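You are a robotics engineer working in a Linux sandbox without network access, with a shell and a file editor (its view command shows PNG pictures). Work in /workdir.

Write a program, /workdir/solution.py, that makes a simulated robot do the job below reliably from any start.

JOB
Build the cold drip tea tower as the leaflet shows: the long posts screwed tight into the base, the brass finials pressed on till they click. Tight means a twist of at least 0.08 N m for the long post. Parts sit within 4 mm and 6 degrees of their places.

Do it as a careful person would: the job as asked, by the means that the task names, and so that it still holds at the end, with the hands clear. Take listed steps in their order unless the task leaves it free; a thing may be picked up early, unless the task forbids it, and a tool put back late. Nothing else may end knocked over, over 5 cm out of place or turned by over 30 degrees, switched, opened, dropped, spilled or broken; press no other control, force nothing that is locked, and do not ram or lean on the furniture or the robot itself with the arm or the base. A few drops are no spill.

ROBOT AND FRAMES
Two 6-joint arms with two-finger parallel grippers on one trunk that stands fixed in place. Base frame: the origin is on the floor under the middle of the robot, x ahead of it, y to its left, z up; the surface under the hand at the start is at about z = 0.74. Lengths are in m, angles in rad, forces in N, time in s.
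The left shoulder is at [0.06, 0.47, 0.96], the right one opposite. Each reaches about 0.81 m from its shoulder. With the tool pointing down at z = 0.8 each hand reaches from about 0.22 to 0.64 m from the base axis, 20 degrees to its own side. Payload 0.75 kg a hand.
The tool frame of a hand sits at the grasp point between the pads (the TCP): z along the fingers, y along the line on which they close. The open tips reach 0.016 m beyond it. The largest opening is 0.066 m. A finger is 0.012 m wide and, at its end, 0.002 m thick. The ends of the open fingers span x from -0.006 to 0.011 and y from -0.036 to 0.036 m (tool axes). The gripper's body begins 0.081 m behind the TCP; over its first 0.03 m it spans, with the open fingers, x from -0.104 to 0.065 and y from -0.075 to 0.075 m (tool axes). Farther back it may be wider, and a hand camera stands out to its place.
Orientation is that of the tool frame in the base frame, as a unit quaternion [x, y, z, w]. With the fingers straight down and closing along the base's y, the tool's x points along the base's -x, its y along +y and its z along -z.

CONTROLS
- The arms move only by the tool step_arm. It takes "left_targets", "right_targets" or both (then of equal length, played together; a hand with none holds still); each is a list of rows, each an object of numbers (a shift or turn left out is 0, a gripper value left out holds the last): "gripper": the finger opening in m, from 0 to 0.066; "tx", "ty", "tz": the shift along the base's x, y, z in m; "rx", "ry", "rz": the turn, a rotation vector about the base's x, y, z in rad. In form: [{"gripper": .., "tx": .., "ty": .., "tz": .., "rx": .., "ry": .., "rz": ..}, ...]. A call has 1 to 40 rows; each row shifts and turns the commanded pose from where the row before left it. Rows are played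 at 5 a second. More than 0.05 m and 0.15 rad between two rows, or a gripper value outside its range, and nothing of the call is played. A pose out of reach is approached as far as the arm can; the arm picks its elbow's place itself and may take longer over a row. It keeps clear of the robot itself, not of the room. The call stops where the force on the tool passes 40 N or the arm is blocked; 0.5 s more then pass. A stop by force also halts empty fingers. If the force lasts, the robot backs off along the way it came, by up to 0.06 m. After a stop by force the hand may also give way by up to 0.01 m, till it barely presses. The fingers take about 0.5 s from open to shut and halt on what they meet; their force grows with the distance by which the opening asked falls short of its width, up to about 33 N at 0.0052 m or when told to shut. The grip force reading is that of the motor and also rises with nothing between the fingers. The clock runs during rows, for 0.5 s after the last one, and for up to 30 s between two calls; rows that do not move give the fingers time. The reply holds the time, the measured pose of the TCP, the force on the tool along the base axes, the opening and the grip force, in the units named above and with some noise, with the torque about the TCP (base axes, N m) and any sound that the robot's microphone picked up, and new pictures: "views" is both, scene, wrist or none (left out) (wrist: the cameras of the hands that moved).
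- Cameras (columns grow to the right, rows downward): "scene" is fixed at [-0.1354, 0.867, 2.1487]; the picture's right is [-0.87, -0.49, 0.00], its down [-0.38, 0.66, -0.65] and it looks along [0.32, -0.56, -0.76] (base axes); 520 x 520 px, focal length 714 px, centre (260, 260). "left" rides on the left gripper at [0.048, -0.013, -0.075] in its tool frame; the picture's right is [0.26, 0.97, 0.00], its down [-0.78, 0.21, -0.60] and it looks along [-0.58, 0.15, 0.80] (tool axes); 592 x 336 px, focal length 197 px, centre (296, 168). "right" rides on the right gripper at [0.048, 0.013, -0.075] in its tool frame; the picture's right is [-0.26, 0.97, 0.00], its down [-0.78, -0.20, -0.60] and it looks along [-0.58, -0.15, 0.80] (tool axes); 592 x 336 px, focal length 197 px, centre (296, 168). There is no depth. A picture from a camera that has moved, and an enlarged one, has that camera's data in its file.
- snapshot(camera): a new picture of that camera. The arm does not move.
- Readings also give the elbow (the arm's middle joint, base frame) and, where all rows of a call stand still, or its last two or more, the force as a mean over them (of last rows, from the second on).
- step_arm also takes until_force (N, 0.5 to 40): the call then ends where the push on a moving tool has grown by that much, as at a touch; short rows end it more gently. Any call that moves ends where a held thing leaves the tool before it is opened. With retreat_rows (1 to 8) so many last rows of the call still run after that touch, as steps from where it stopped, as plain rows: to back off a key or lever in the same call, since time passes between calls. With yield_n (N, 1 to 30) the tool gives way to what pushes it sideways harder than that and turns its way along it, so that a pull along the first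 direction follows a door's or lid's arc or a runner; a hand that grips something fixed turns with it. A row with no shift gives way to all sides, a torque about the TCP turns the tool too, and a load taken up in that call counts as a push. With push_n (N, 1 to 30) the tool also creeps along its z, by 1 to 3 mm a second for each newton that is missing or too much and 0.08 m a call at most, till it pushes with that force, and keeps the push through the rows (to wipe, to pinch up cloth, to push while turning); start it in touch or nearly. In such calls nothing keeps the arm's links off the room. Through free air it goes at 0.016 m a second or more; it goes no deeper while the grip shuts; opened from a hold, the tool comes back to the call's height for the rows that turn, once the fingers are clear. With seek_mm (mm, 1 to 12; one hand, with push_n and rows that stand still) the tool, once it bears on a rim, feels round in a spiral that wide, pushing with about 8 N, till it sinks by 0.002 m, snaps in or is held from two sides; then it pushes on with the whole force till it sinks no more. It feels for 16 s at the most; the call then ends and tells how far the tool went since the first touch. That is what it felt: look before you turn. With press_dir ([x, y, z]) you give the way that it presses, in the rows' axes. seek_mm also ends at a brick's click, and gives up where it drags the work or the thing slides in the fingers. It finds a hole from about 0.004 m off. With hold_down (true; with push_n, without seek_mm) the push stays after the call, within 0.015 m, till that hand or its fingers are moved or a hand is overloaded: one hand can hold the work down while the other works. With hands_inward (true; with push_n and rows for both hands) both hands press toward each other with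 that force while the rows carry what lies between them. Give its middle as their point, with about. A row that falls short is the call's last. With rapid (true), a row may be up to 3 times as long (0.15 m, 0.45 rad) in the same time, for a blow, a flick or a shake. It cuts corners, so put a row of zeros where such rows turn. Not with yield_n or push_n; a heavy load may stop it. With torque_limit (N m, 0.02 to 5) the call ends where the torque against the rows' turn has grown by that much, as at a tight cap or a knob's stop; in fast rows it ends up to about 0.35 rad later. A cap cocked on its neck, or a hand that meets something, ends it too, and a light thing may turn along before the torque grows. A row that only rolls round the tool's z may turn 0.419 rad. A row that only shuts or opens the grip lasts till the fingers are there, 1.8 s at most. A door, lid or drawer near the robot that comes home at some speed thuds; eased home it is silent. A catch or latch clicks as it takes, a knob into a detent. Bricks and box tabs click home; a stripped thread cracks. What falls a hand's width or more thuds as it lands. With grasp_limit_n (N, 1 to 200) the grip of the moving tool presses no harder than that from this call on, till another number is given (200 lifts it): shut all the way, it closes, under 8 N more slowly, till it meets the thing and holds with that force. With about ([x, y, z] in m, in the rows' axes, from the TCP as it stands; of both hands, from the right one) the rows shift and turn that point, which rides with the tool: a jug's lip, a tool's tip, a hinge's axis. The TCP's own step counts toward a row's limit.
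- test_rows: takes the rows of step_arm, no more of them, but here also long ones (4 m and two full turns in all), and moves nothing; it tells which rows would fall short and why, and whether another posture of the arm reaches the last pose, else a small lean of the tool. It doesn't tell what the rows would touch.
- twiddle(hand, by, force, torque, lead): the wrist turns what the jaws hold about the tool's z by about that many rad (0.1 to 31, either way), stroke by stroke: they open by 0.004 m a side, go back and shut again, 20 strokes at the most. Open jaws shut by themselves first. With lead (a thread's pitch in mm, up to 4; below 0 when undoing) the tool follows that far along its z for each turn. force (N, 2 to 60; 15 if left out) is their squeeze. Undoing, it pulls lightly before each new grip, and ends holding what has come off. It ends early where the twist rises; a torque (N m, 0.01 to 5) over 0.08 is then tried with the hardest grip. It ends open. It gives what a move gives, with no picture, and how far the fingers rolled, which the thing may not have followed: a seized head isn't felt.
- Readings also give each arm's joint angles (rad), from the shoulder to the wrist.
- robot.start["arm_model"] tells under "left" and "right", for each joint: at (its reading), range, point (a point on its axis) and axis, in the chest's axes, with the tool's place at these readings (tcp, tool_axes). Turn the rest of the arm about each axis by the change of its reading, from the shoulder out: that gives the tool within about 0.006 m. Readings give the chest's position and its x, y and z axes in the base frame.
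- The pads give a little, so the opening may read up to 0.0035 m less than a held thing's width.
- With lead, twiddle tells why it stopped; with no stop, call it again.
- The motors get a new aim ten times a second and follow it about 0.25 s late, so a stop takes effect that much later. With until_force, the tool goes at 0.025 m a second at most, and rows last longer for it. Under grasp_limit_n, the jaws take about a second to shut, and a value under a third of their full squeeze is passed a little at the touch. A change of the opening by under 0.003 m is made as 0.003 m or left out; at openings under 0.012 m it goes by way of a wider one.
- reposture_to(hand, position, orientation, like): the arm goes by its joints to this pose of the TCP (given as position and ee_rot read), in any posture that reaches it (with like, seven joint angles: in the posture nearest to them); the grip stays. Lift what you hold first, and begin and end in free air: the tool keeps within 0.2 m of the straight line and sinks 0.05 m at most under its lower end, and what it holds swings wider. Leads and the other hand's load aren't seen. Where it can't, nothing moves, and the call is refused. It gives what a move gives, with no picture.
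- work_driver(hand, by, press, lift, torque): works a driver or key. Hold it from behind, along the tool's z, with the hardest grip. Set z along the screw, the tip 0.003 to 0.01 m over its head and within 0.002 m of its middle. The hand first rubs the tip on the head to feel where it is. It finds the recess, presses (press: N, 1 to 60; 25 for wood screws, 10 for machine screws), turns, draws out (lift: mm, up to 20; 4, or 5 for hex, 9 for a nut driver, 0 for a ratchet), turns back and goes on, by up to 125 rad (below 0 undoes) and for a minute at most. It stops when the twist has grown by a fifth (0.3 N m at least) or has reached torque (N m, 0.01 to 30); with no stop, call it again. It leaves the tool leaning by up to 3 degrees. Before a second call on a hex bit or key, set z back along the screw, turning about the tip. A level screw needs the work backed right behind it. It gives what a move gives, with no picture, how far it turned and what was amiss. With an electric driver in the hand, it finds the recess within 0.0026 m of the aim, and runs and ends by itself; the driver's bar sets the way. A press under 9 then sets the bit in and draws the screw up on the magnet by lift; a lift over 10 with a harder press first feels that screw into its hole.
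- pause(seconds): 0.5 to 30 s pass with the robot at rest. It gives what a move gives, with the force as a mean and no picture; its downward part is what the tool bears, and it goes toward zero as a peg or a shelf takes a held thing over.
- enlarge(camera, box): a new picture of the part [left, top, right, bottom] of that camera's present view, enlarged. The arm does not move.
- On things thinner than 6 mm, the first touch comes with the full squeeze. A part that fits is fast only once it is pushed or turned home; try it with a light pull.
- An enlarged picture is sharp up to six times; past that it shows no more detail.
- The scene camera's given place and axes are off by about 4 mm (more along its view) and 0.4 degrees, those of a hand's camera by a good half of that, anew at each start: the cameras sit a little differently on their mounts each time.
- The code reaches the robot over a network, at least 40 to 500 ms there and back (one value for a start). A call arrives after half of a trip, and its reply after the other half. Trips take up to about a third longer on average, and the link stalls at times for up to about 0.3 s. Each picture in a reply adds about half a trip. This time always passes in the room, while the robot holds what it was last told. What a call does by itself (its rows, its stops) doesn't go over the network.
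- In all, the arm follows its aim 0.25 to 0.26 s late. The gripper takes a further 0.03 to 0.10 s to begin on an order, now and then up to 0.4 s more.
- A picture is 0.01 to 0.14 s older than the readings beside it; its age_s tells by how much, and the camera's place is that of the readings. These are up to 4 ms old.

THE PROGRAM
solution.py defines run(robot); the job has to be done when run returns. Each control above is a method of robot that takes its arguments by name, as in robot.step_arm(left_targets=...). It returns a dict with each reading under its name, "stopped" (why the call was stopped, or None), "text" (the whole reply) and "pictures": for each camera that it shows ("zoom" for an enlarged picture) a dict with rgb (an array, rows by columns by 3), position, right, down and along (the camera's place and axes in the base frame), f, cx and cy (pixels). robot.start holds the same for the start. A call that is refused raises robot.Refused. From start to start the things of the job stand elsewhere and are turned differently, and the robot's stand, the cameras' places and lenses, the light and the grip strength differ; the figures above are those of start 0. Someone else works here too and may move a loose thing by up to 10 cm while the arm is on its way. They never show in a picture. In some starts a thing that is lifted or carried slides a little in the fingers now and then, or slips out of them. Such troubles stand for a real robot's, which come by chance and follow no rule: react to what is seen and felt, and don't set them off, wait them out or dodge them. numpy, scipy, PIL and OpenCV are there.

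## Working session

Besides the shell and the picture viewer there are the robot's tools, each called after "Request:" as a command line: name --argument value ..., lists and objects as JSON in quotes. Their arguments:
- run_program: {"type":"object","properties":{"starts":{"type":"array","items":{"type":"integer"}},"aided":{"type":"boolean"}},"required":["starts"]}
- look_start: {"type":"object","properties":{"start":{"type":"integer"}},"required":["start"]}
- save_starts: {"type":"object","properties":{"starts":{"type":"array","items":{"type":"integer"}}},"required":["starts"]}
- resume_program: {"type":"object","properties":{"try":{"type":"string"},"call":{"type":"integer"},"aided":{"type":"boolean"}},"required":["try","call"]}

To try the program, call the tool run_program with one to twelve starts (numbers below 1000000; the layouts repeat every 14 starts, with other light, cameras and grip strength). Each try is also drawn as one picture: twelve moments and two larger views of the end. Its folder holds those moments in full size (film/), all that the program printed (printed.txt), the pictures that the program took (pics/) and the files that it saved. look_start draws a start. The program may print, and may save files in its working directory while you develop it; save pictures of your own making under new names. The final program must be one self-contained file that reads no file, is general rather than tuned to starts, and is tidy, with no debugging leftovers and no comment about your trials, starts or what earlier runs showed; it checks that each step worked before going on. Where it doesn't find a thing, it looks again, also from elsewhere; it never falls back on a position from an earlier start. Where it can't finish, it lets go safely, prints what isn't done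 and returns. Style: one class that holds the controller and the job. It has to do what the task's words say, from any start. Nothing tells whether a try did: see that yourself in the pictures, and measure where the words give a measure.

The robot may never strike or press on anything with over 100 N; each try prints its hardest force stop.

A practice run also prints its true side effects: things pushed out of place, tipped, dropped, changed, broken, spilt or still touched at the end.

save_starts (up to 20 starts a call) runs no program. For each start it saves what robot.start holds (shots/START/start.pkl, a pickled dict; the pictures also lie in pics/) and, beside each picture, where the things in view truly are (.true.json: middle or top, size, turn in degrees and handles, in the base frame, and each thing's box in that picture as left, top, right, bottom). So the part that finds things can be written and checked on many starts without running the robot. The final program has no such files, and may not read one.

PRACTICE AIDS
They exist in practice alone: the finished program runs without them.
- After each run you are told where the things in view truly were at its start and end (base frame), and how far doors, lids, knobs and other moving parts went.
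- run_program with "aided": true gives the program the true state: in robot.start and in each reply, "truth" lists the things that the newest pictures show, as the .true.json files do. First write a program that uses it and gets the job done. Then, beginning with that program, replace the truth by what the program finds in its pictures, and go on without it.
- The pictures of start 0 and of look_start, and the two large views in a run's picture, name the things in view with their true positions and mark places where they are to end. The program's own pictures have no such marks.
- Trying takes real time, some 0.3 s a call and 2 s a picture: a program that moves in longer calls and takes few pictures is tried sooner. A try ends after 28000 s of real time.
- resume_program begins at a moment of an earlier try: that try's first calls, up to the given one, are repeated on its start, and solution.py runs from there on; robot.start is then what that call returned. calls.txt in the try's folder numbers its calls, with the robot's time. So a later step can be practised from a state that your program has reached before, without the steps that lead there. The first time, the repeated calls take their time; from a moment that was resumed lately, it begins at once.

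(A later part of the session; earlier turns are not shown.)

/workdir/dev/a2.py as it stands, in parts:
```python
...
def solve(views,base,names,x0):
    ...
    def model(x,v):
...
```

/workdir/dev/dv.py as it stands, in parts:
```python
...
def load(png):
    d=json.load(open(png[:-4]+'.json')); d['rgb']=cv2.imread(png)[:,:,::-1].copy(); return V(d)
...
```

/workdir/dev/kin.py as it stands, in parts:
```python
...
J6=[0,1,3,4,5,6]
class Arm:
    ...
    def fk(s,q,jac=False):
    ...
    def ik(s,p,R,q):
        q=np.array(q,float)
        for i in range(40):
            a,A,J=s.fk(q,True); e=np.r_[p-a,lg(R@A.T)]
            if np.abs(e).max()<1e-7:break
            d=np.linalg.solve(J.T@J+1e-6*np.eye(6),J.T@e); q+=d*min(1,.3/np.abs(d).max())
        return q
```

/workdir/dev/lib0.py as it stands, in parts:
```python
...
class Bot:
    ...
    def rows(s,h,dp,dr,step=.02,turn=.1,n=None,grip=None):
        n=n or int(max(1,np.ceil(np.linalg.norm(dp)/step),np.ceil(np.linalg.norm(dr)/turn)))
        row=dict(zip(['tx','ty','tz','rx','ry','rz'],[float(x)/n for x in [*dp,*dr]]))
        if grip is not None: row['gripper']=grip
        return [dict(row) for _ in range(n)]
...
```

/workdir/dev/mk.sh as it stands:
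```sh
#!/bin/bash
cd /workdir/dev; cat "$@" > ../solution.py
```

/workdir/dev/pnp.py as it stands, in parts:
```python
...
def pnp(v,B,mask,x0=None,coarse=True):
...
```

```bash
cd /workdir/dev; cat > a6.py <<'E'
from dv import *
import sys
AM,D=pickle.load(open(sys.argv[1]+'/pnp.pkl','rb'))
for h in ('right','left'):
    arm=Arm(AM[h]); rows=[]
    for hh,r,pic,x,n,N,C in D:
        if hh!=h or n<60: continue
        p=np.array(r[h+'_position']); R=Rot.from_quat(r[h+'_ee_rot']).as_matrix(); q=np.array(r[h+'_joint angles'])[J6]
        _,_,J=arm.fk(q,True); c=np.array(pic['position'])
        Jc=J.copy(); Jc[:3]+=np.cross(J[3:].T,c-p).T
        def tau(P,first):
            t=(J[:3]+np.cross(J[3:].T,P-p).T)[2]*-9.81; t[first:]=0; return t
        el=np.array(r[h+'_elbow']); w=p-.2*R[:,2]; sh=arm.pt[1]
        t=.8*tau((el+sh)/2*.5+el*.5,2)+.74*tau(el*.4+w*.6,3)+.7*tau(p+R@[-.012,0,-.11],6)
        M=np.zeros((6,6));M[:3,:3]=R;M[3:,3:]=R
        rows.append((Jc,M,t,x,C,p-c,q))
    for name,f,sd in (('off',lambda Jc,M,t:np.hstack([Jc,M]),[.03]*6+[.002]*3+[.004]*3),
        ('flex',lambda Jc,M,t:np.hstack([Jc,M,Jc*t]),[.03]*6+[.002]*3+[.004]*3+[.03]*6),
        ('flex+play',lambda Jc,M,t:np.hstack([Jc,M,Jc*t,Jc*np.tanh(t/.02)]),[.03]*6+[.002]*3+[.004]*3+[.03]*6+[.01]*6)):
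        A=[];b=[]
        for Jc,M,t,x,C,_,_ in rows:
            W=np.linalg.cholesky(np.linalg.inv(C+np.diag([2e-4]*3+[1e-3]*3)**2)).T
            A.append(W@f(Jc,M,t)); b.append(W@x)
        A=np.vstack(A+[np.diag(1/np.array(sd))]); b=np.r_[np.concatenate(b),np.zeros(len(sd))]
        th=np.linalg.lstsq(A,b,rcond=None)[0]
        E=np.array([x-f(Jc,M,t)@th for Jc,M,t,x,C,_,_ in rows]); T=np.array([e[:3]+np.cross(e[3:],r[5]) for e,r in zip(E,rows)])
        print(h,name,'chi',np.mean((A@th-b)**2).round(2),'tcp',T.std(0)*1e3,'deg',np.degrees(E[:,3:].std(0)),'\n  ',np.round(th*1e3,1))
    for e,t,r in zip(E,T,rows): print('    ',t*1e3,np.linalg.solve(r[0],e)*1e3,r[2])
E
python3 a6.py ../runs/005_start6
```

```text
right off chi 0.6 tcp [0.5  0.43 0.34] deg [0.05 0.09 0.03] 
   [ 13.4  -1.3  -0.6 -22.5  -9.   44.9   1.5   1.6   1.8  -1.2  -6.5   0.5]
right flex chi 0.54 tcp [0.49 0.43 0.34] deg [0.05 0.09 0.03] 
   [ 13.5  -2.2  -6.2 -22.4 -10.5  44.8   1.4   1.6   1.9  -1.1  -6.7   0.5   0.    0.1   1.7  -1.7   3.6   4.6]
right flex+play chi 0.52 tcp [0.49 0.43 0.34] deg [0.05 0.1  0.03] 
   [ 13.4  -1.9  -5.7 -22.4  -9.4  44.7   1.4   1.6   1.9  -1.1  -6.7   0.5  -0.    0.1   1.7  -1.9   3.6  -2.7  -0.   -0.2  -0.6   0.   -1.    0.5]
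     [-0.1  -0.23  0.07] [ 0.03 -1.52  2.69  0.09 -2.38 -0.65] [-0.    7.54  3.68 -0.15  0.38 -0.  ]
     [ 0.67 -0.97 -0.95] [-3.04 -0.35  3.79  2.28 -5.09 -2.61] [-0.    6.92  3.67  0.18  0.37  0.  ]
     [ 0.05 -0.2   0.12] [-0.76 -0.94  1.35  1.98 -1.25 -1.11] [-0.    7.04  3.68  0.01  0.4  -0.  ]
     [-0.31  0.52  0.11] [ 1.35  0.81 -1.68 -0.74  1.52  1.69] [-0.    5.65  3.65  0.1   0.42  0.01]
     [ 0.73 -0.57 -0.17] [-2.35  0.77 -1.13  3.34  0.86 -3.5 ] [-0.    7.95  3.75  0.09  0.39  0.01]
     [-0.79  0.31 -0.14] [ 3.33 -1.75  3.61 -7.27 -5.23  6.32] [-0.    5.89  3.64 -0.08  0.44  0.01]
     [-0.13  0.42  0.06] [ 0.87  1.   -1.8  -0.1   1.5   0.83] [-0.    5.77  3.58  0.17  0.36  0.01]
     [-0.86  0.17  0.13] [ 2.87 -1.96  2.76 -6.94 -1.86  5.68] [-0.    6.13  3.73  0.01  0.46  0.01]
     [0.59 0.28 0.42] [-1.27  1.93 -4.36  2.25  3.03 -0.83] [-0.    6.65  3.6  -0.03  0.28  0.02]
     [-0.64 -0.2  -0.25] [ 1.41 -2.25  4.74  1.44 -5.22 -3.6 ] [-0.    4.96  3.55 -0.08  0.33  0.03]
     [-0.36 -0.45 -0.47] [-0.62 -1.76  5.4   8.76 -5.5  -9.69] [-0.    4.93  3.52 -0.03  0.38  0.04]
     [-0.06  0.69  0.42] [ 1.48  1.56 -3.95 -2.6   2.18  2.66] [-0.    6.44  3.59 -0.06  0.26  0.02]
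     [-0.12 -0.18 -0.51] [ 0.27 -0.12  1.83 -1.87 -1.18  2.6 ] [-0.    6.62  3.6   0.09  0.33  0.02]
     [ 0.11 -0.02 -0.08] [ 0.07  0.2   0.02 -1.1  -0.3   1.06] [-0.    7.37  3.68  0.08  0.35  0.04]
     [-0.79 -0.48 -0.37] [ 0.9  -3.91  7.83 -1.93 -6.07  2.18] [-0.    6.35  3.59  0.08  0.27  0.03]
     [-0.36 -0.16 -0.22] [ 0.58 -1.24  2.8  -1.18 -1.98  1.57] [-0.    6.3   3.54  0.09  0.25  0.03]
left off chi 0.69 tcp [0.52 1.02 0.62] deg [0.29 0.1  0.04] 
   [-12.   -3.7   5.7  30.7  -0.4 -65.9  -1.1   1.    1.8   2.9  -0.8   1. ]
left flex chi 0.56 tcp [0.49 1.06 0.54] deg [0.29 0.11 0.03] 
   [-12.  -11.5  13.3  30.7  -2.1 -65.8  -1.1   1.1   2.9   3.2  -1.1   1.    0.    0.6  -1.4   3.4   5.8  -1.5]
left flex+play chi 0.53 tcp [0.49 1.06 0.54] deg [0.29 0.11 0.04] 
   [-12.  -10.3  11.9  30.7  -1.9 -65.9  -1.1   1.1   2.9   3.1  -1.1   1.   -0.    0.6  -1.4   4.4   5.8   5.1  -0.   -1.1   1.3  -0.1  -0.2  -0.3]
     [-0.16  0.22  0.04] [ 0.61 -0.84  1.61 -8.49 -0.48  7.35] [-0.    5.43  3.18  0.08  0.36  0.  ]
     [0.41 2.57 1.76] [ -9.39 -10.17  14.93  31.89 -13.91 -28.78] [-0.    6.58  3.69 -0.04  0.45  0.01]
     [-0.24  1.19 -0.17] [ -2.82  -5.54  13.67  14.51 -12.86 -15.42] [-0.    7.9   3.52 -0.13  0.36 -0.01]
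     [-0.55  0.3  -0.08] [ 0.57 -2.17  5.31  0.23 -5.68 -0.27] [-0.    7.31  3.45 -0.03  0.47  0.  ]
     [-0.06 -0.25  0.77] [ 1.12  0.13 -3.99 -5.06  5.77  5.75] [-0.    5.93  3.57 -0.04  0.44  0.  ]
     [-0.16 -0.04 -0.25] [ 0.66 -0.01  1.37 -1.28 -2.44  0.86] [-0.    6.45  3.3  -0.06  0.41 -0.  ]
     [ 1.45 -3.02  0.95] [  3.73  12.69 -27.12   1.38  25.39  -4.24] [-0.    6.64  3.65  0.07  0.44 -0.01]
     [-0.75  0.34  0.01] [ 1.16 -3.23  7.52 -4.07 -8.52  5.41] [-0.    7.08  3.26  0.01  0.42  0.01]
     [ 0.39  0.4  -0.18] [-1.8  -0.2   2.06 -1.62 -4.46  0.88] [-0.    6.01  3.09  0.03  0.29 -0.04]
     [-0.21  0.37 -0.09] [-0.32 -2.15  4.83 -0.65 -4.79  1.54] [-0.    7.54  3.4   0.04  0.25 -0.02]
     [-0.25 -0.23 -0.16] [  1.97   0.63   0.12 -10.03   0.82  10.42] [-0.    6.26  3.05  0.06  0.25 -0.01]
     [ 0.29 -0.22  0.02] [-0.17  1.1  -1.96  0.11  1.24 -0.38] [-0.    6.18  3.28 -0.05  0.3  -0.01]
     [ 0.1  -0.11  0.14] [-0.03  0.37 -1.25 -0.1   1.43 -0.66] [-0.    4.69  3.39 -0.06  0.36 -0.03]
     [-0.11 -0.16 -0.34] [  0.41   0.9    0.6  -28.3   -2.26  28.84] [-0.    5.69  2.92 -0.04  0.41 -0.04]
     [-0.22  0.27 -0.12] [ 0.35 -1.84  4.17 -2.43 -4.13  2.68] [-0.    6.92  3.38  0.02  0.23 -0.02]
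     [-0.5   0.24 -0.23] [ 0.18 -1.89  3.9   0.41 -2.51  0.81] [-0.    6.92  3.67  0.01  0.36 -0.02]
```

```bash
cd /workdir/dev; cat > a7.py <<'E'
import pickle,sys
from kin import *
np.set_printoptions(precision=2,suppress=True,linewidth=200)
for run,h,sl in (('004_start0','right',slice(4,None)),('005_start6','right',slice(4,14)),('005_start6','left',slice(21,32))):
    L=pickle.load(open(f'../runs/{run}/log.pkl','rb'))
    arm=Arm(L[0][2]['arm_model'][h]); E=[];T=[]
    for n,kw,r,c in L[sl]:
        if h+'_position' not in r: continue
        q=np.array(r[h+'_joint angles'])[J6]; p,R,J=arm.fk(q,True); qc=arm.ik(*c[h],q)
        E.append(q-qc);T.append(J.T@np.r_[r[h+'_contact_force'],r[h+'_torque']])
    E=np.array(E);T=np.array(T)
    print(run,h,np.array([np.polyfit(E[:,j],T[:,j],1) for j in range(6)]).T,'\n corr',np.array([np.corrcoef(E[:,j],T[:,j])[0,1] for j in range(6)]),'\n',E.min(0)*1e3,E.max(0)*1e3)
    if run[2]=='5': print(np.round(E*1e3))
E
python3 a7.py; sed -n 24,36p ../runs/005_start6/printed.txt | cut -c1-150
```

```text
004_start0 right [[ 40.72  24.56  49.47  -9.56 -24.1   -0.13]
 [  0.19  -0.17  -0.29   0.32   0.02   0.  ]] 
 corr [ 0.56  0.44  0.71 -0.38 -0.33 -0.04] 
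 [-12.93  -5.52 -14.12  24.01  -5.35 -37.93] [  3.28  20.97  20.22  36.01  13.99 -22.22]
005_start6 right [[  4.6    3.49  68.98  -2.85 -21.95   1.68]
 [ -0.02   0.09  -0.47   0.01   0.1    0.02]] 
 corr [ 0.1   0.19  0.89 -0.18 -0.22  0.44] 
 [ -7.52   2.8   -4.74 -12.84  -7.33  -9.99] [ 7.45 32.71 24.59  6.23  9.04 11.7 ]
[[ -7.   8.  21.   0.  -0.   5.]
 [ -8.  33.  -0.   4.  -2.  -4.]
 [ -3.  12.  13.   0.  -1.   1.]
 [  2.  31.  -1.  -0.   2.  -5.]
 [  4.   7.  22.   1.   1.  -1.]
 [  7.  31.   1.  -6.  -2.   6.]
 [ -6.   7.  14.   6.  -7. -10.]
 [  6.   3.  25.   0.  -7.   2.]
 [ -6.  10.  -1.  -4.   9.  -3.]
 [  7.  26.  -5. -13.   8.  12.]]
005_start6 left [[ 42.08  13.96  81.65   1.54 -19.67   1.26]
 [  0.03  -0.05  -0.52   0.04   0.19   0.  ]] 
 corr [ 0.57  0.49  0.93  0.39 -0.19  0.6 ] 
 [ -1.28   5.93  -5.22 -33.87   0.74  -3.97] [ 6.25 38.83 22.69  3.81 15.15 42.71]
[[  0.  11.  17.   4.   8.  -4.]
 [  6.   7.  23.   1.   1.   1.]
 [  3.  13.  12.  -9.   9.  18.]
 [  0.  39.  -5.  -5.  15.   2.]
 [  6.  32.   3.   3.   1.  -3.]
 [ -1.   6.  17.  -4.   4.  13.]
 [  5.  28.  16.   4.   5.  -2.]
 [ -1.  11.  -3.  -4.  10.   9.]
 [  2.  34.  -2. -34.   8.  43.]
 [  6.  10.  15.  -1.   5.   7.]
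 [ -0.  36.   0. -15.   1.  20.]]
2 t15.1 p [391.1  -8.7 977.2] err [ -0.1  -3.3 -12. ] [-1.2  0.8 -0.2] F [-2.5, -2.4, -0.3] T [0.04, -0.01, -0.04] w 0.0659 0.0
3 t16.9 p [ 373.8  -67.2 1004.1] err [  0.3   1.3 -16.4] [-1.7  1.   0.3] F [2.0, 2.9, -0.1] T [-0.05, 0.04, -0.02] w 0.0659 0.0
4 t19.4 p [475.6 -14.2 992.1] err [ -4.   -1.2 -13.8] [-1.3  1.1  0.3] F [-3.3, -3.5, -0.4] T [0.05, -0.01, -0.02] w 0.0659 0.1
5 t21.4 p [415.6 -83.2 994.3] err [ -1.6   2.9 -17.3] [-1.4  1.3  0.2] F [2.5, 2.5, 0.2] T [-0.06, 0.06, -0.01] w 0.0659 0.1
6 t23.5 p [351.  -39.8 991.1] err [ 0.5 -3.2 -9.1] [-0.9  0.5  0.2] F [-0.4, -0.8, -0.8] T [0.04, 0.02, 0.04] w 0.0659 0.0
7 t25.5 p [ 423.  -70. 1015.] err [ -5.   -1.2 -11.8] [-0.9  0.9  0.3] F [-2.2, -2.2, -1.2] T [0.01, -0.03, 0.01] w 0.0659 0.1
8 t30.0 p [ 368.6   -4.4 1008.9] err [ 2.9 -2.8 -6.9] [-1.1  0.3 -0. ] F [0.1, -1.7, 0.0] T [0.02, 0.01, 0.0] w 0.0659 0.0
9 t32.0 p [ 370.6  -87.6 1015.6] err [ -1.2   2.6 -12.3] [-1.5  1.2  0.3] F [2.3, 2.6, 0.1] T [-0.05, 0.08, -0.04] w 0.0659 0.1
10 t33.5 p [ 383.9  -99.3 1007.3] err [ 0.5 -0.2 -5.9] [-0.9  0.6  0.2] F [2.0, 0.0, 0.9] T [-0.04, 0.04, 0.0] w 0.0659 0.1
11 t35.4 p [ 373.2  -27.7 1013.5] err [ -1.9  -4.4 -10.9] [-1.2  1.  -0.2] F [-2.9, -2.8, -0.8] T [0.05, -0.01, 0.02] w 0.0659 0.1
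12 t37.2 p [ 442.3  -44.4 1002.2] err [-28.    4.9  -7.1] [-5.   1.2 14.9] F [-1.6, -1.9, -0.7] T [0.04, -0.01, 0.02] w 0.0659 0.1
13 t39.3 p [ 438.4    7.  1004. ] err [-22.4   0.7 -10.2] [-8.   1.9 12.6] F [-2.0, -3.1, -1.5] T [0.02, 0.0, 0.01] w 0.0659 0.1
14 t41.4 p [ 436.5  -82.  1013.1] err [-24.9  10.5 -12.7] [-6.1  3.7 14.2] F [3.1, 2.7, 0.4] T [0.04, 0.0, 0.05] w 0.0659 0.0
```

```bash
cd /workdir/dev
cat > p0_math.py <<'E'
"""Builds the cold drip tea tower with two soft arms, guided by model-based vision.

The parts are bodies of revolution of known size. Their outlines are fitted to the
pictures, which gives the places of the parts and calibrates the cameras and the arms.
Lengths are in m, angles in rad and forces in N; the drawings of the parts are in mm.
"""
from types import SimpleNamespace as Record

import cv2
import numpy as np
from scipy.linalg import block_diag
from scipy.spatial.transform import Rotation

MM = 1e-3
UP = np.array([0.0, 0.0, 1.0])
HANDS = ("left", "right")
JOINTS = [0, 1, 3, 4, 5, 6]
OPEN = 0.066


# ---------------------------------------------------------------- geometry

def unit(v):
    return v / np.maximum(np.linalg.norm(v, axis=-1, keepdims=True), 1e-12)


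def norm(v):
    return np.linalg.norm(v, axis=-1)


def wrap(angle):
    return (angle + np.pi) % (2 * np.pi) - np.pi


def turn(vector):
    return Rotation.from_rotvec(vector).as_matrix()


def turn_of(matrix):
    return Rotation.from_matrix(matrix).as_rotvec()


def about(axis, angle):
    """Rotation matrices about the x (0), y (1) or z (2) axis."""
    angle = np.asarray(angle, float)
    i, j = (axis + 1) % 3, (axis + 2) % 3
    m = np.zeros(angle.shape + (3, 3))
    m[..., axis, axis] = 1
    m[..., i, i] = m[..., j, j] = np.cos(angle)
    m[..., j, i] = np.sin(angle)
    m[..., i, j] = -np.sin(angle)
    return m


def heading(angle):
    return about(2, angle)[..., 0]


def pose(position, rotation=np.eye(3)):
    position = np.asarray(position, float)
    m = np.zeros(np.broadcast_shapes(position.shape[:-1], rotation.shape[:-2]) + (4, 4))
    m[..., :3, :3], m[..., :3, 3], m[..., 3, 3] = rotation, position, 1
    return m


def place(frame):
    return frame[..., :3, 3]


def apply(frame, points):
    return points @ np.swapaxes(frame[..., :3, :3], -1, -2) + frame[..., None, :3, 3]


def shifted(frame, shift):
    return pose(place(frame) + shift, frame[..., :3, :3])


def nudged(frame, twist):
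    """The frame shifted and turned about its own origin, along the base's axes."""
    return pose(place(frame) + twist[:3], turn(twist[3:]) @ frame[:3, :3])


def twist_between(start, goal):
    return np.r_[place(goal) - place(start), turn_of(goal[:3, :3] @ start[:3, :3].T)]


def between(start, goal, fractions):
    twist = np.outer(fractions, twist_between(start, goal))
    return pose(place(start) + twist[:, :3], turn(twist[:, 3:]) @ start[:3, :3])


def lean(frame):
    return np.arccos(np.clip(frame[2, 2], -1, 1))


def tool_axes(azimuth, tilt, roll=0.0):
    """Fingers leaning from straight down by tilt toward azimuth, rolled about themselves."""
    return about(2, azimuth) @ about(1, np.pi - np.asarray(tilt)) @ about(2, roll)


def spread(*sigmas):
    return np.diag(np.square(sigmas))


# ---------------------------------------------------------------- arm kinematics

def make_arm(name, model, chest):
    """Link sizes and limits from the robot's model, with both arms in one sign convention."""
    points, axes = np.array(model["point"]) + chest, np.array(model["axis"])
    tcp = np.array(model["tcp"]) + chest
    sign = np.ones(6)
    sign[[0, 3, 5]] = np.sign([axes[0, 2], axes[4] @ (points[5] - points[3]), axes[6] @ (tcp - points[5])])
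    at = sign * np.array(model["at"])[JOINTS]
    return Record(
        name=name, sign=sign, shoulder=points[1], side=np.sign(points[1, 1]),
        upper=(points[3] - points[1]) @ about(2, at[0]) @ about(1, at[1]) * [1, 0, 1],
        fore=norm(points[5] - points[3]), hand=norm(tcp - points[5]),
        limits=np.sort(sign[:, None] * np.array(model["range"])[JOINTS]),
        # Joint zeros (6), place of the shoulder (3), camera mount (6), sag of three joints.
        errors=np.zeros(18),
        doubt=spread(.02, .02, .02, .04, .04, .05, *[.008] * 3, *[.0025] * 3, *[.005] * 3, .002, .003, .006),
        # Where a joint rests relative to its command after moving up (row 0) or down (row 1).
        rest=np.array([[-.005, .007, -.003, -.004, -.002, -.005], [.005, .030, .020, .004, .008, .005]]),
        joints=at, command=at, opening=OPEN, width=OPEN, held=None, hold=None, lens=None)


def forward(arm, q):
    """Tool frame, joint axes and a point on each axis at the joint angles q."""
    q = np.moveaxis(np.asarray(q), -1, 0)
    waist = about(2, q[0])
    elbow = arm.shoulder + waist @ about(1, q[1]) @ arm.upper
    fore = waist @ about(1, q[1] + q[2]) @ about(2, q[3])
    wrist = elbow + arm.fore * fore[..., 2]
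    tool = fore @ about(1, q[4]) @ about(2, q[5])
    shoulder = np.broadcast_to(arm.shoulder, elbow.shape)
    axes = np.stack([waist[..., 2], waist[..., 1], waist[..., 1], fore[..., 2], fore[..., 1], tool[..., 2]], -2)
    points = np.stack([shoulder, shoulder, elbow, wrist, wrist, wrist], -2)
    return pose(wrist + arm.hand * tool[..., 2], tool), axes, points


def jacobian(arm, q, point=None):
    frame, axes, points = forward(arm, q)
    point = place(frame) if point is None else point
    return np.vstack([np.cross(axes, point - points).T, axes.T])


def gravity_load(arm, q):
    """Rough torques that the arm's weight puts on the shoulder, the elbow and the wrist."""
    frame, axes, points = forward(arm, q)
    elbow, wrist = points[..., 2, :], points[..., 3, :]
    masses = [(8, .25 * arm.shoulder + .75 * elbow), (7, .4 * elbow + .6 * wrist), (7, .55 * wrist + .45 * place(frame))]
    return np.stack([sum(-w * np.cross(axes[..., j, :], c - points[..., j, :])[..., 2] for w, c in masses[k:])
                     for k, j in enumerate((1, 2, 4))], -1)


def misreading(arm, q):
    """By how much the true joint angles exceed their readings."""
    error = np.broadcast_to(arm.errors[:6], np.shape(q)).copy()
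    error[..., [1, 2, 4]] += arm.errors[15:] * gravity_load(arm, q)
    return error


def true_frame(arm, q):
    return shifted(forward(arm, q + misreading(arm, q))[0], arm.errors[6:9])


def inverse(arm, frames):
    """Joint readings that truly put the tool at these frames, and the margin left to each limit."""
    to_wrist = place(frames) - arm.errors[6:9] - arm.hand * frames[..., :3, 2] - arm.shoulder
    reach, upper = norm(to_wrist), norm(arm.upper)
    crook = np.arctan2(arm.upper[0], arm.upper[2])
    bend = np.arccos(np.clip((reach ** 2 - upper ** 2 - arm.fore ** 2) / (2 * upper * arm.fore), -1, 1))
    waist = np.arctan2(to_wrist[..., 1], to_wrist[..., 0])
    lift = np.arccos(to_wrist[..., 2] / reach) - np.arctan2(arm.fore * np.sin(bend), upper + arm.fore * np.cos(bend))
    m = np.swapaxes(about(2, waist) @ about(1, lift + bend), -1, -2) @ frames[..., :3, :3]
    q = np.stack([waist, lift - crook, bend + crook, np.arctan2(m[..., 1, 2], m[..., 0, 2]),
                  np.arccos(np.clip(m[..., 2, 2], -1, 1)), np.arctan2(m[..., 2, 1], -m[..., 2, 0])], -1)
    q = q - misreading(arm, q)
    low, high = arm.limits[:, 0] + .15, arm.limits[:, 1] - .15
    low[[2, 4]] = .6, .15
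    return q, np.minimum(q - low, high - q).min(-1)


def joints_read(arm, reply):
    """The joint readings, sharpened by the finer readings of the tool and the elbow."""
    q = arm.sign * np.array(reply[arm.name + "_joint angles"])[JOINTS]
    frame, _, points = forward(arm, q)
    read = pose(reply[arm.name + "_position"], Rotation.from_quat(reply[arm.name + "_ee_rot"]).as_matrix())
    slopes = np.vstack([jacobian(arm, q), jacobian(arm, q, points[2])[:3] * [1, 1, 0, 0, 0, 0], np.eye(6)])
    gaps = np.r_[twist_between(frame, read), reply[arm.name + "_elbow"] - points[2], np.zeros(6)]
    weights = 1 / np.repeat([.00015, .0007, .00015, .0009], [3, 3, 3, 6])
    return q + np.linalg.lstsq(slopes * weights[:, None], gaps * weights, rcond=None)[0]


def camera_frame(arm, q):
    return true_frame(arm, q) @ nudged(arm.lens, arm.errors[9:15])


def camera_slopes(arm, q):
    """How the hand camera's frame moves with each of the arm's errors."""
    true_q = q + misreading(arm, q)
    tool = forward(arm, true_q)[0]
    joints = jacobian(arm, true_q, place(tool @ arm.lens))
    return np.hstack([joints, np.eye(6, 3), block_diag(tool[:3, :3], tool[:3, :3]),
                      joints[:, [1, 2, 4]] * gravity_load(arm, q)])


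E
cat > t_kin.py <<'E'
exec(open('p0_math.py').read())
import pickle
np.set_printoptions(precision=2,suppress=True,linewidth=200)
L=pickle.load(open('../runs/005_start6/log.pkl','rb')); s=L[0][2]
for h in HANDS:
    arm=make_arm(h,s['arm_model'][h],np.array([0,0,.96])); print(arm.upper*1e3,arm.fore,arm.hand,arm.sign,arm.shoulder)
    E=[]
    for n,kw,r,c in L:
        if h+'_position' not in r: continue
        q=joints_read(arm,r); F=forward(arm,q)[0]; q2,m=inverse(arm,F)
        e=[*(place(F)-r[h+'_position'])*1e3,*(q-arm.sign*np.array(r[h+'_joint angles'])[JOINTS])*1e3,abs(q2-q).max()]
        if h in r.get('pictures',{}):
            p=r['pictures'][h]; C=pose(p['position'],Rotation.from_matrix(np.array([p['right'],p['down'],p['along']]).T).as_matrix())
            M=np.linalg.inv(F)@C; E.append(e+[*place(M)*1e3,*turn_of(M[:3,:3])*1e3])
    print(np.mean(E,0),'\n',np.std(E,0))
E
python3 t_kin.py
```

```text
[ 59.55   0.   299.98] 0.30001869941721965 0.19974831663871412 [-1.  1.  1. -1.  1. -1.] [0.06 0.47 0.96]
[   0.01   -0.04   -0.04    0.08    0.11   -0.34   -0.17   -0.23   -0.12    0.     47.63  -12.53  -74.84 -543.96 -418.96 1264.48] 
 [0.09 0.11 0.08 0.53 0.66 0.69 0.5  0.55 0.32 0.   0.38 0.42 0.23 0.49 0.44 0.67]
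[ 59.5   -0.   299.99] 0.30005377851311915 0.19967045349775714 [1. 1. 1. 1. 1. 1.] [ 0.06 -0.47  0.96]
[   0.02   -0.05   -0.01   -0.32    0.37    0.12    0.06    0.07    0.2     0.     47.61   12.37  -74.85 -448.68 -583.52 1759.94] 
 [0.1  0.12 0.09 0.59 0.87 0.73 0.52 0.53 0.46 0.   0.72 0.42 0.19 0.93 0.61 0.52]
```

```bash
cd /workdir/dev; cat > t_kin2.py <<'E'
exec(open('p0_math.py').read())
import pickle
np.set_printoptions(precision=2,suppress=True,linewidth=200)
AM,D=pickle.load(open('../runs/005_start6/pnp.pkl','rb'))
for h in HANDS:
    arm=make_arm(h,AM[h],np.array([0,0,.96])); rows=[]
    for hh,r,p,x,n,N,Cv in D:
        if hh!=h or n<200: continue
        C=pose(p['position'],Rotation.from_matrix(np.array([p['right'],p['down'],p['along']]).T).as_matrix())
        q=joints_read(arm,r); qr=arm.sign*np.array(r[h+'_joint angles'])[JOINTS]
        rows.append((C,q,qr,nudged(C,x),Cv,r))
    for k in (1,2):
        M=np.array([np.linalg.inv(forward(arm,r[k])[0])@r[0] for r in rows]); print(h,k,place(M).std(0)*1e3,turn_of(M[:,:3,:3]).std(0)*1e3)
    print(np.array([(place(r[0])-apply(forward(arm,r[1])[0],place(M).mean(0)[None])[0])*1e3 for r in rows]).T)
    arm.lens=pose(place(M).mean(0),Rotation.from_matrix(M[:,:3,:3]).mean().as_matrix())
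    for name in('fk','raw','cam'):
        A=[];b=[];X=[]
        for C,q,qr,T,Cv,r in rows:
            W=np.linalg.cholesky(np.linalg.inv(Cv+spread(*[1e-4]*3,*[5e-4]*3))).T
            x=twist_between({'fk':camera_frame(arm,q),'raw':camera_frame(arm,qr),'cam':C}[name],T)
            G=camera_slopes(arm,q); A.append(W@G); b.append(W@x); X.append((G,x))
        A=np.vstack(A+[np.diag(np.diag(arm.doubt)**-.5)]); b=np.r_[np.concatenate(b),np.zeros(18)]
        th=np.linalg.lstsq(A,b,rcond=None)[0]
        print(name,np.mean((A@th-b)**2),np.std([x-G@th for G,x in X],0)*1e3)
E
python3 t_kin2.py
```

```text
left 1 [0.27 0.3  0.22] [0.53 0.31 0.57]
left 2 [0.47 0.37 0.17] [0.53 1.07 0.95]
[[-0.05 -0.29  0.15  0.16  0.33  0.04  0.35  0.22  0.12  0.17]
 [-0.77 -0.45 -0.18 -0.22  0.03 -0.18 -0.25 -0.21 -0.17  0.02]
 [-0.16  0.34  0.22  0.36  0.27  0.34 -0.07  0.39  0.35  0.37]]
fk 0.4673511751485305 [0.17 0.24 0.12 0.86 0.8  0.35]
raw 0.9072180711506271 [0.25 0.31 0.14 1.14 0.82 0.57]
cam 0.4416286431272427 [0.18 0.28 0.14 1.07 0.66 0.46]
right 1 [0.58 0.39 0.15] [1.02 0.62 0.54]
right 2 [0.69 0.51 0.36] [1.33 1.18 0.72]
[[-0.34 -0.92  0.16  0.16  0.15 -0.05  0.67  0.02  0.33  0.2 ]
 [-0.84 -0.81 -0.21 -0.13 -0.18 -0.03 -0.52 -0.27 -0.49 -0.31]
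 [-0.86 -0.75 -0.08 -0.09 -0.2  -0.15  0.36  0.25 -0.04  0.15]]
fk 0.48786314342884024 [0.43 0.47 0.23 1.22 1.34 0.31]
raw 1.3817721673449872 [0.39 0.37 0.47 0.93 1.2  0.72]
cam 0.3432177353686086 [0.4  0.39 0.25 0.95 1.23 0.46]
```

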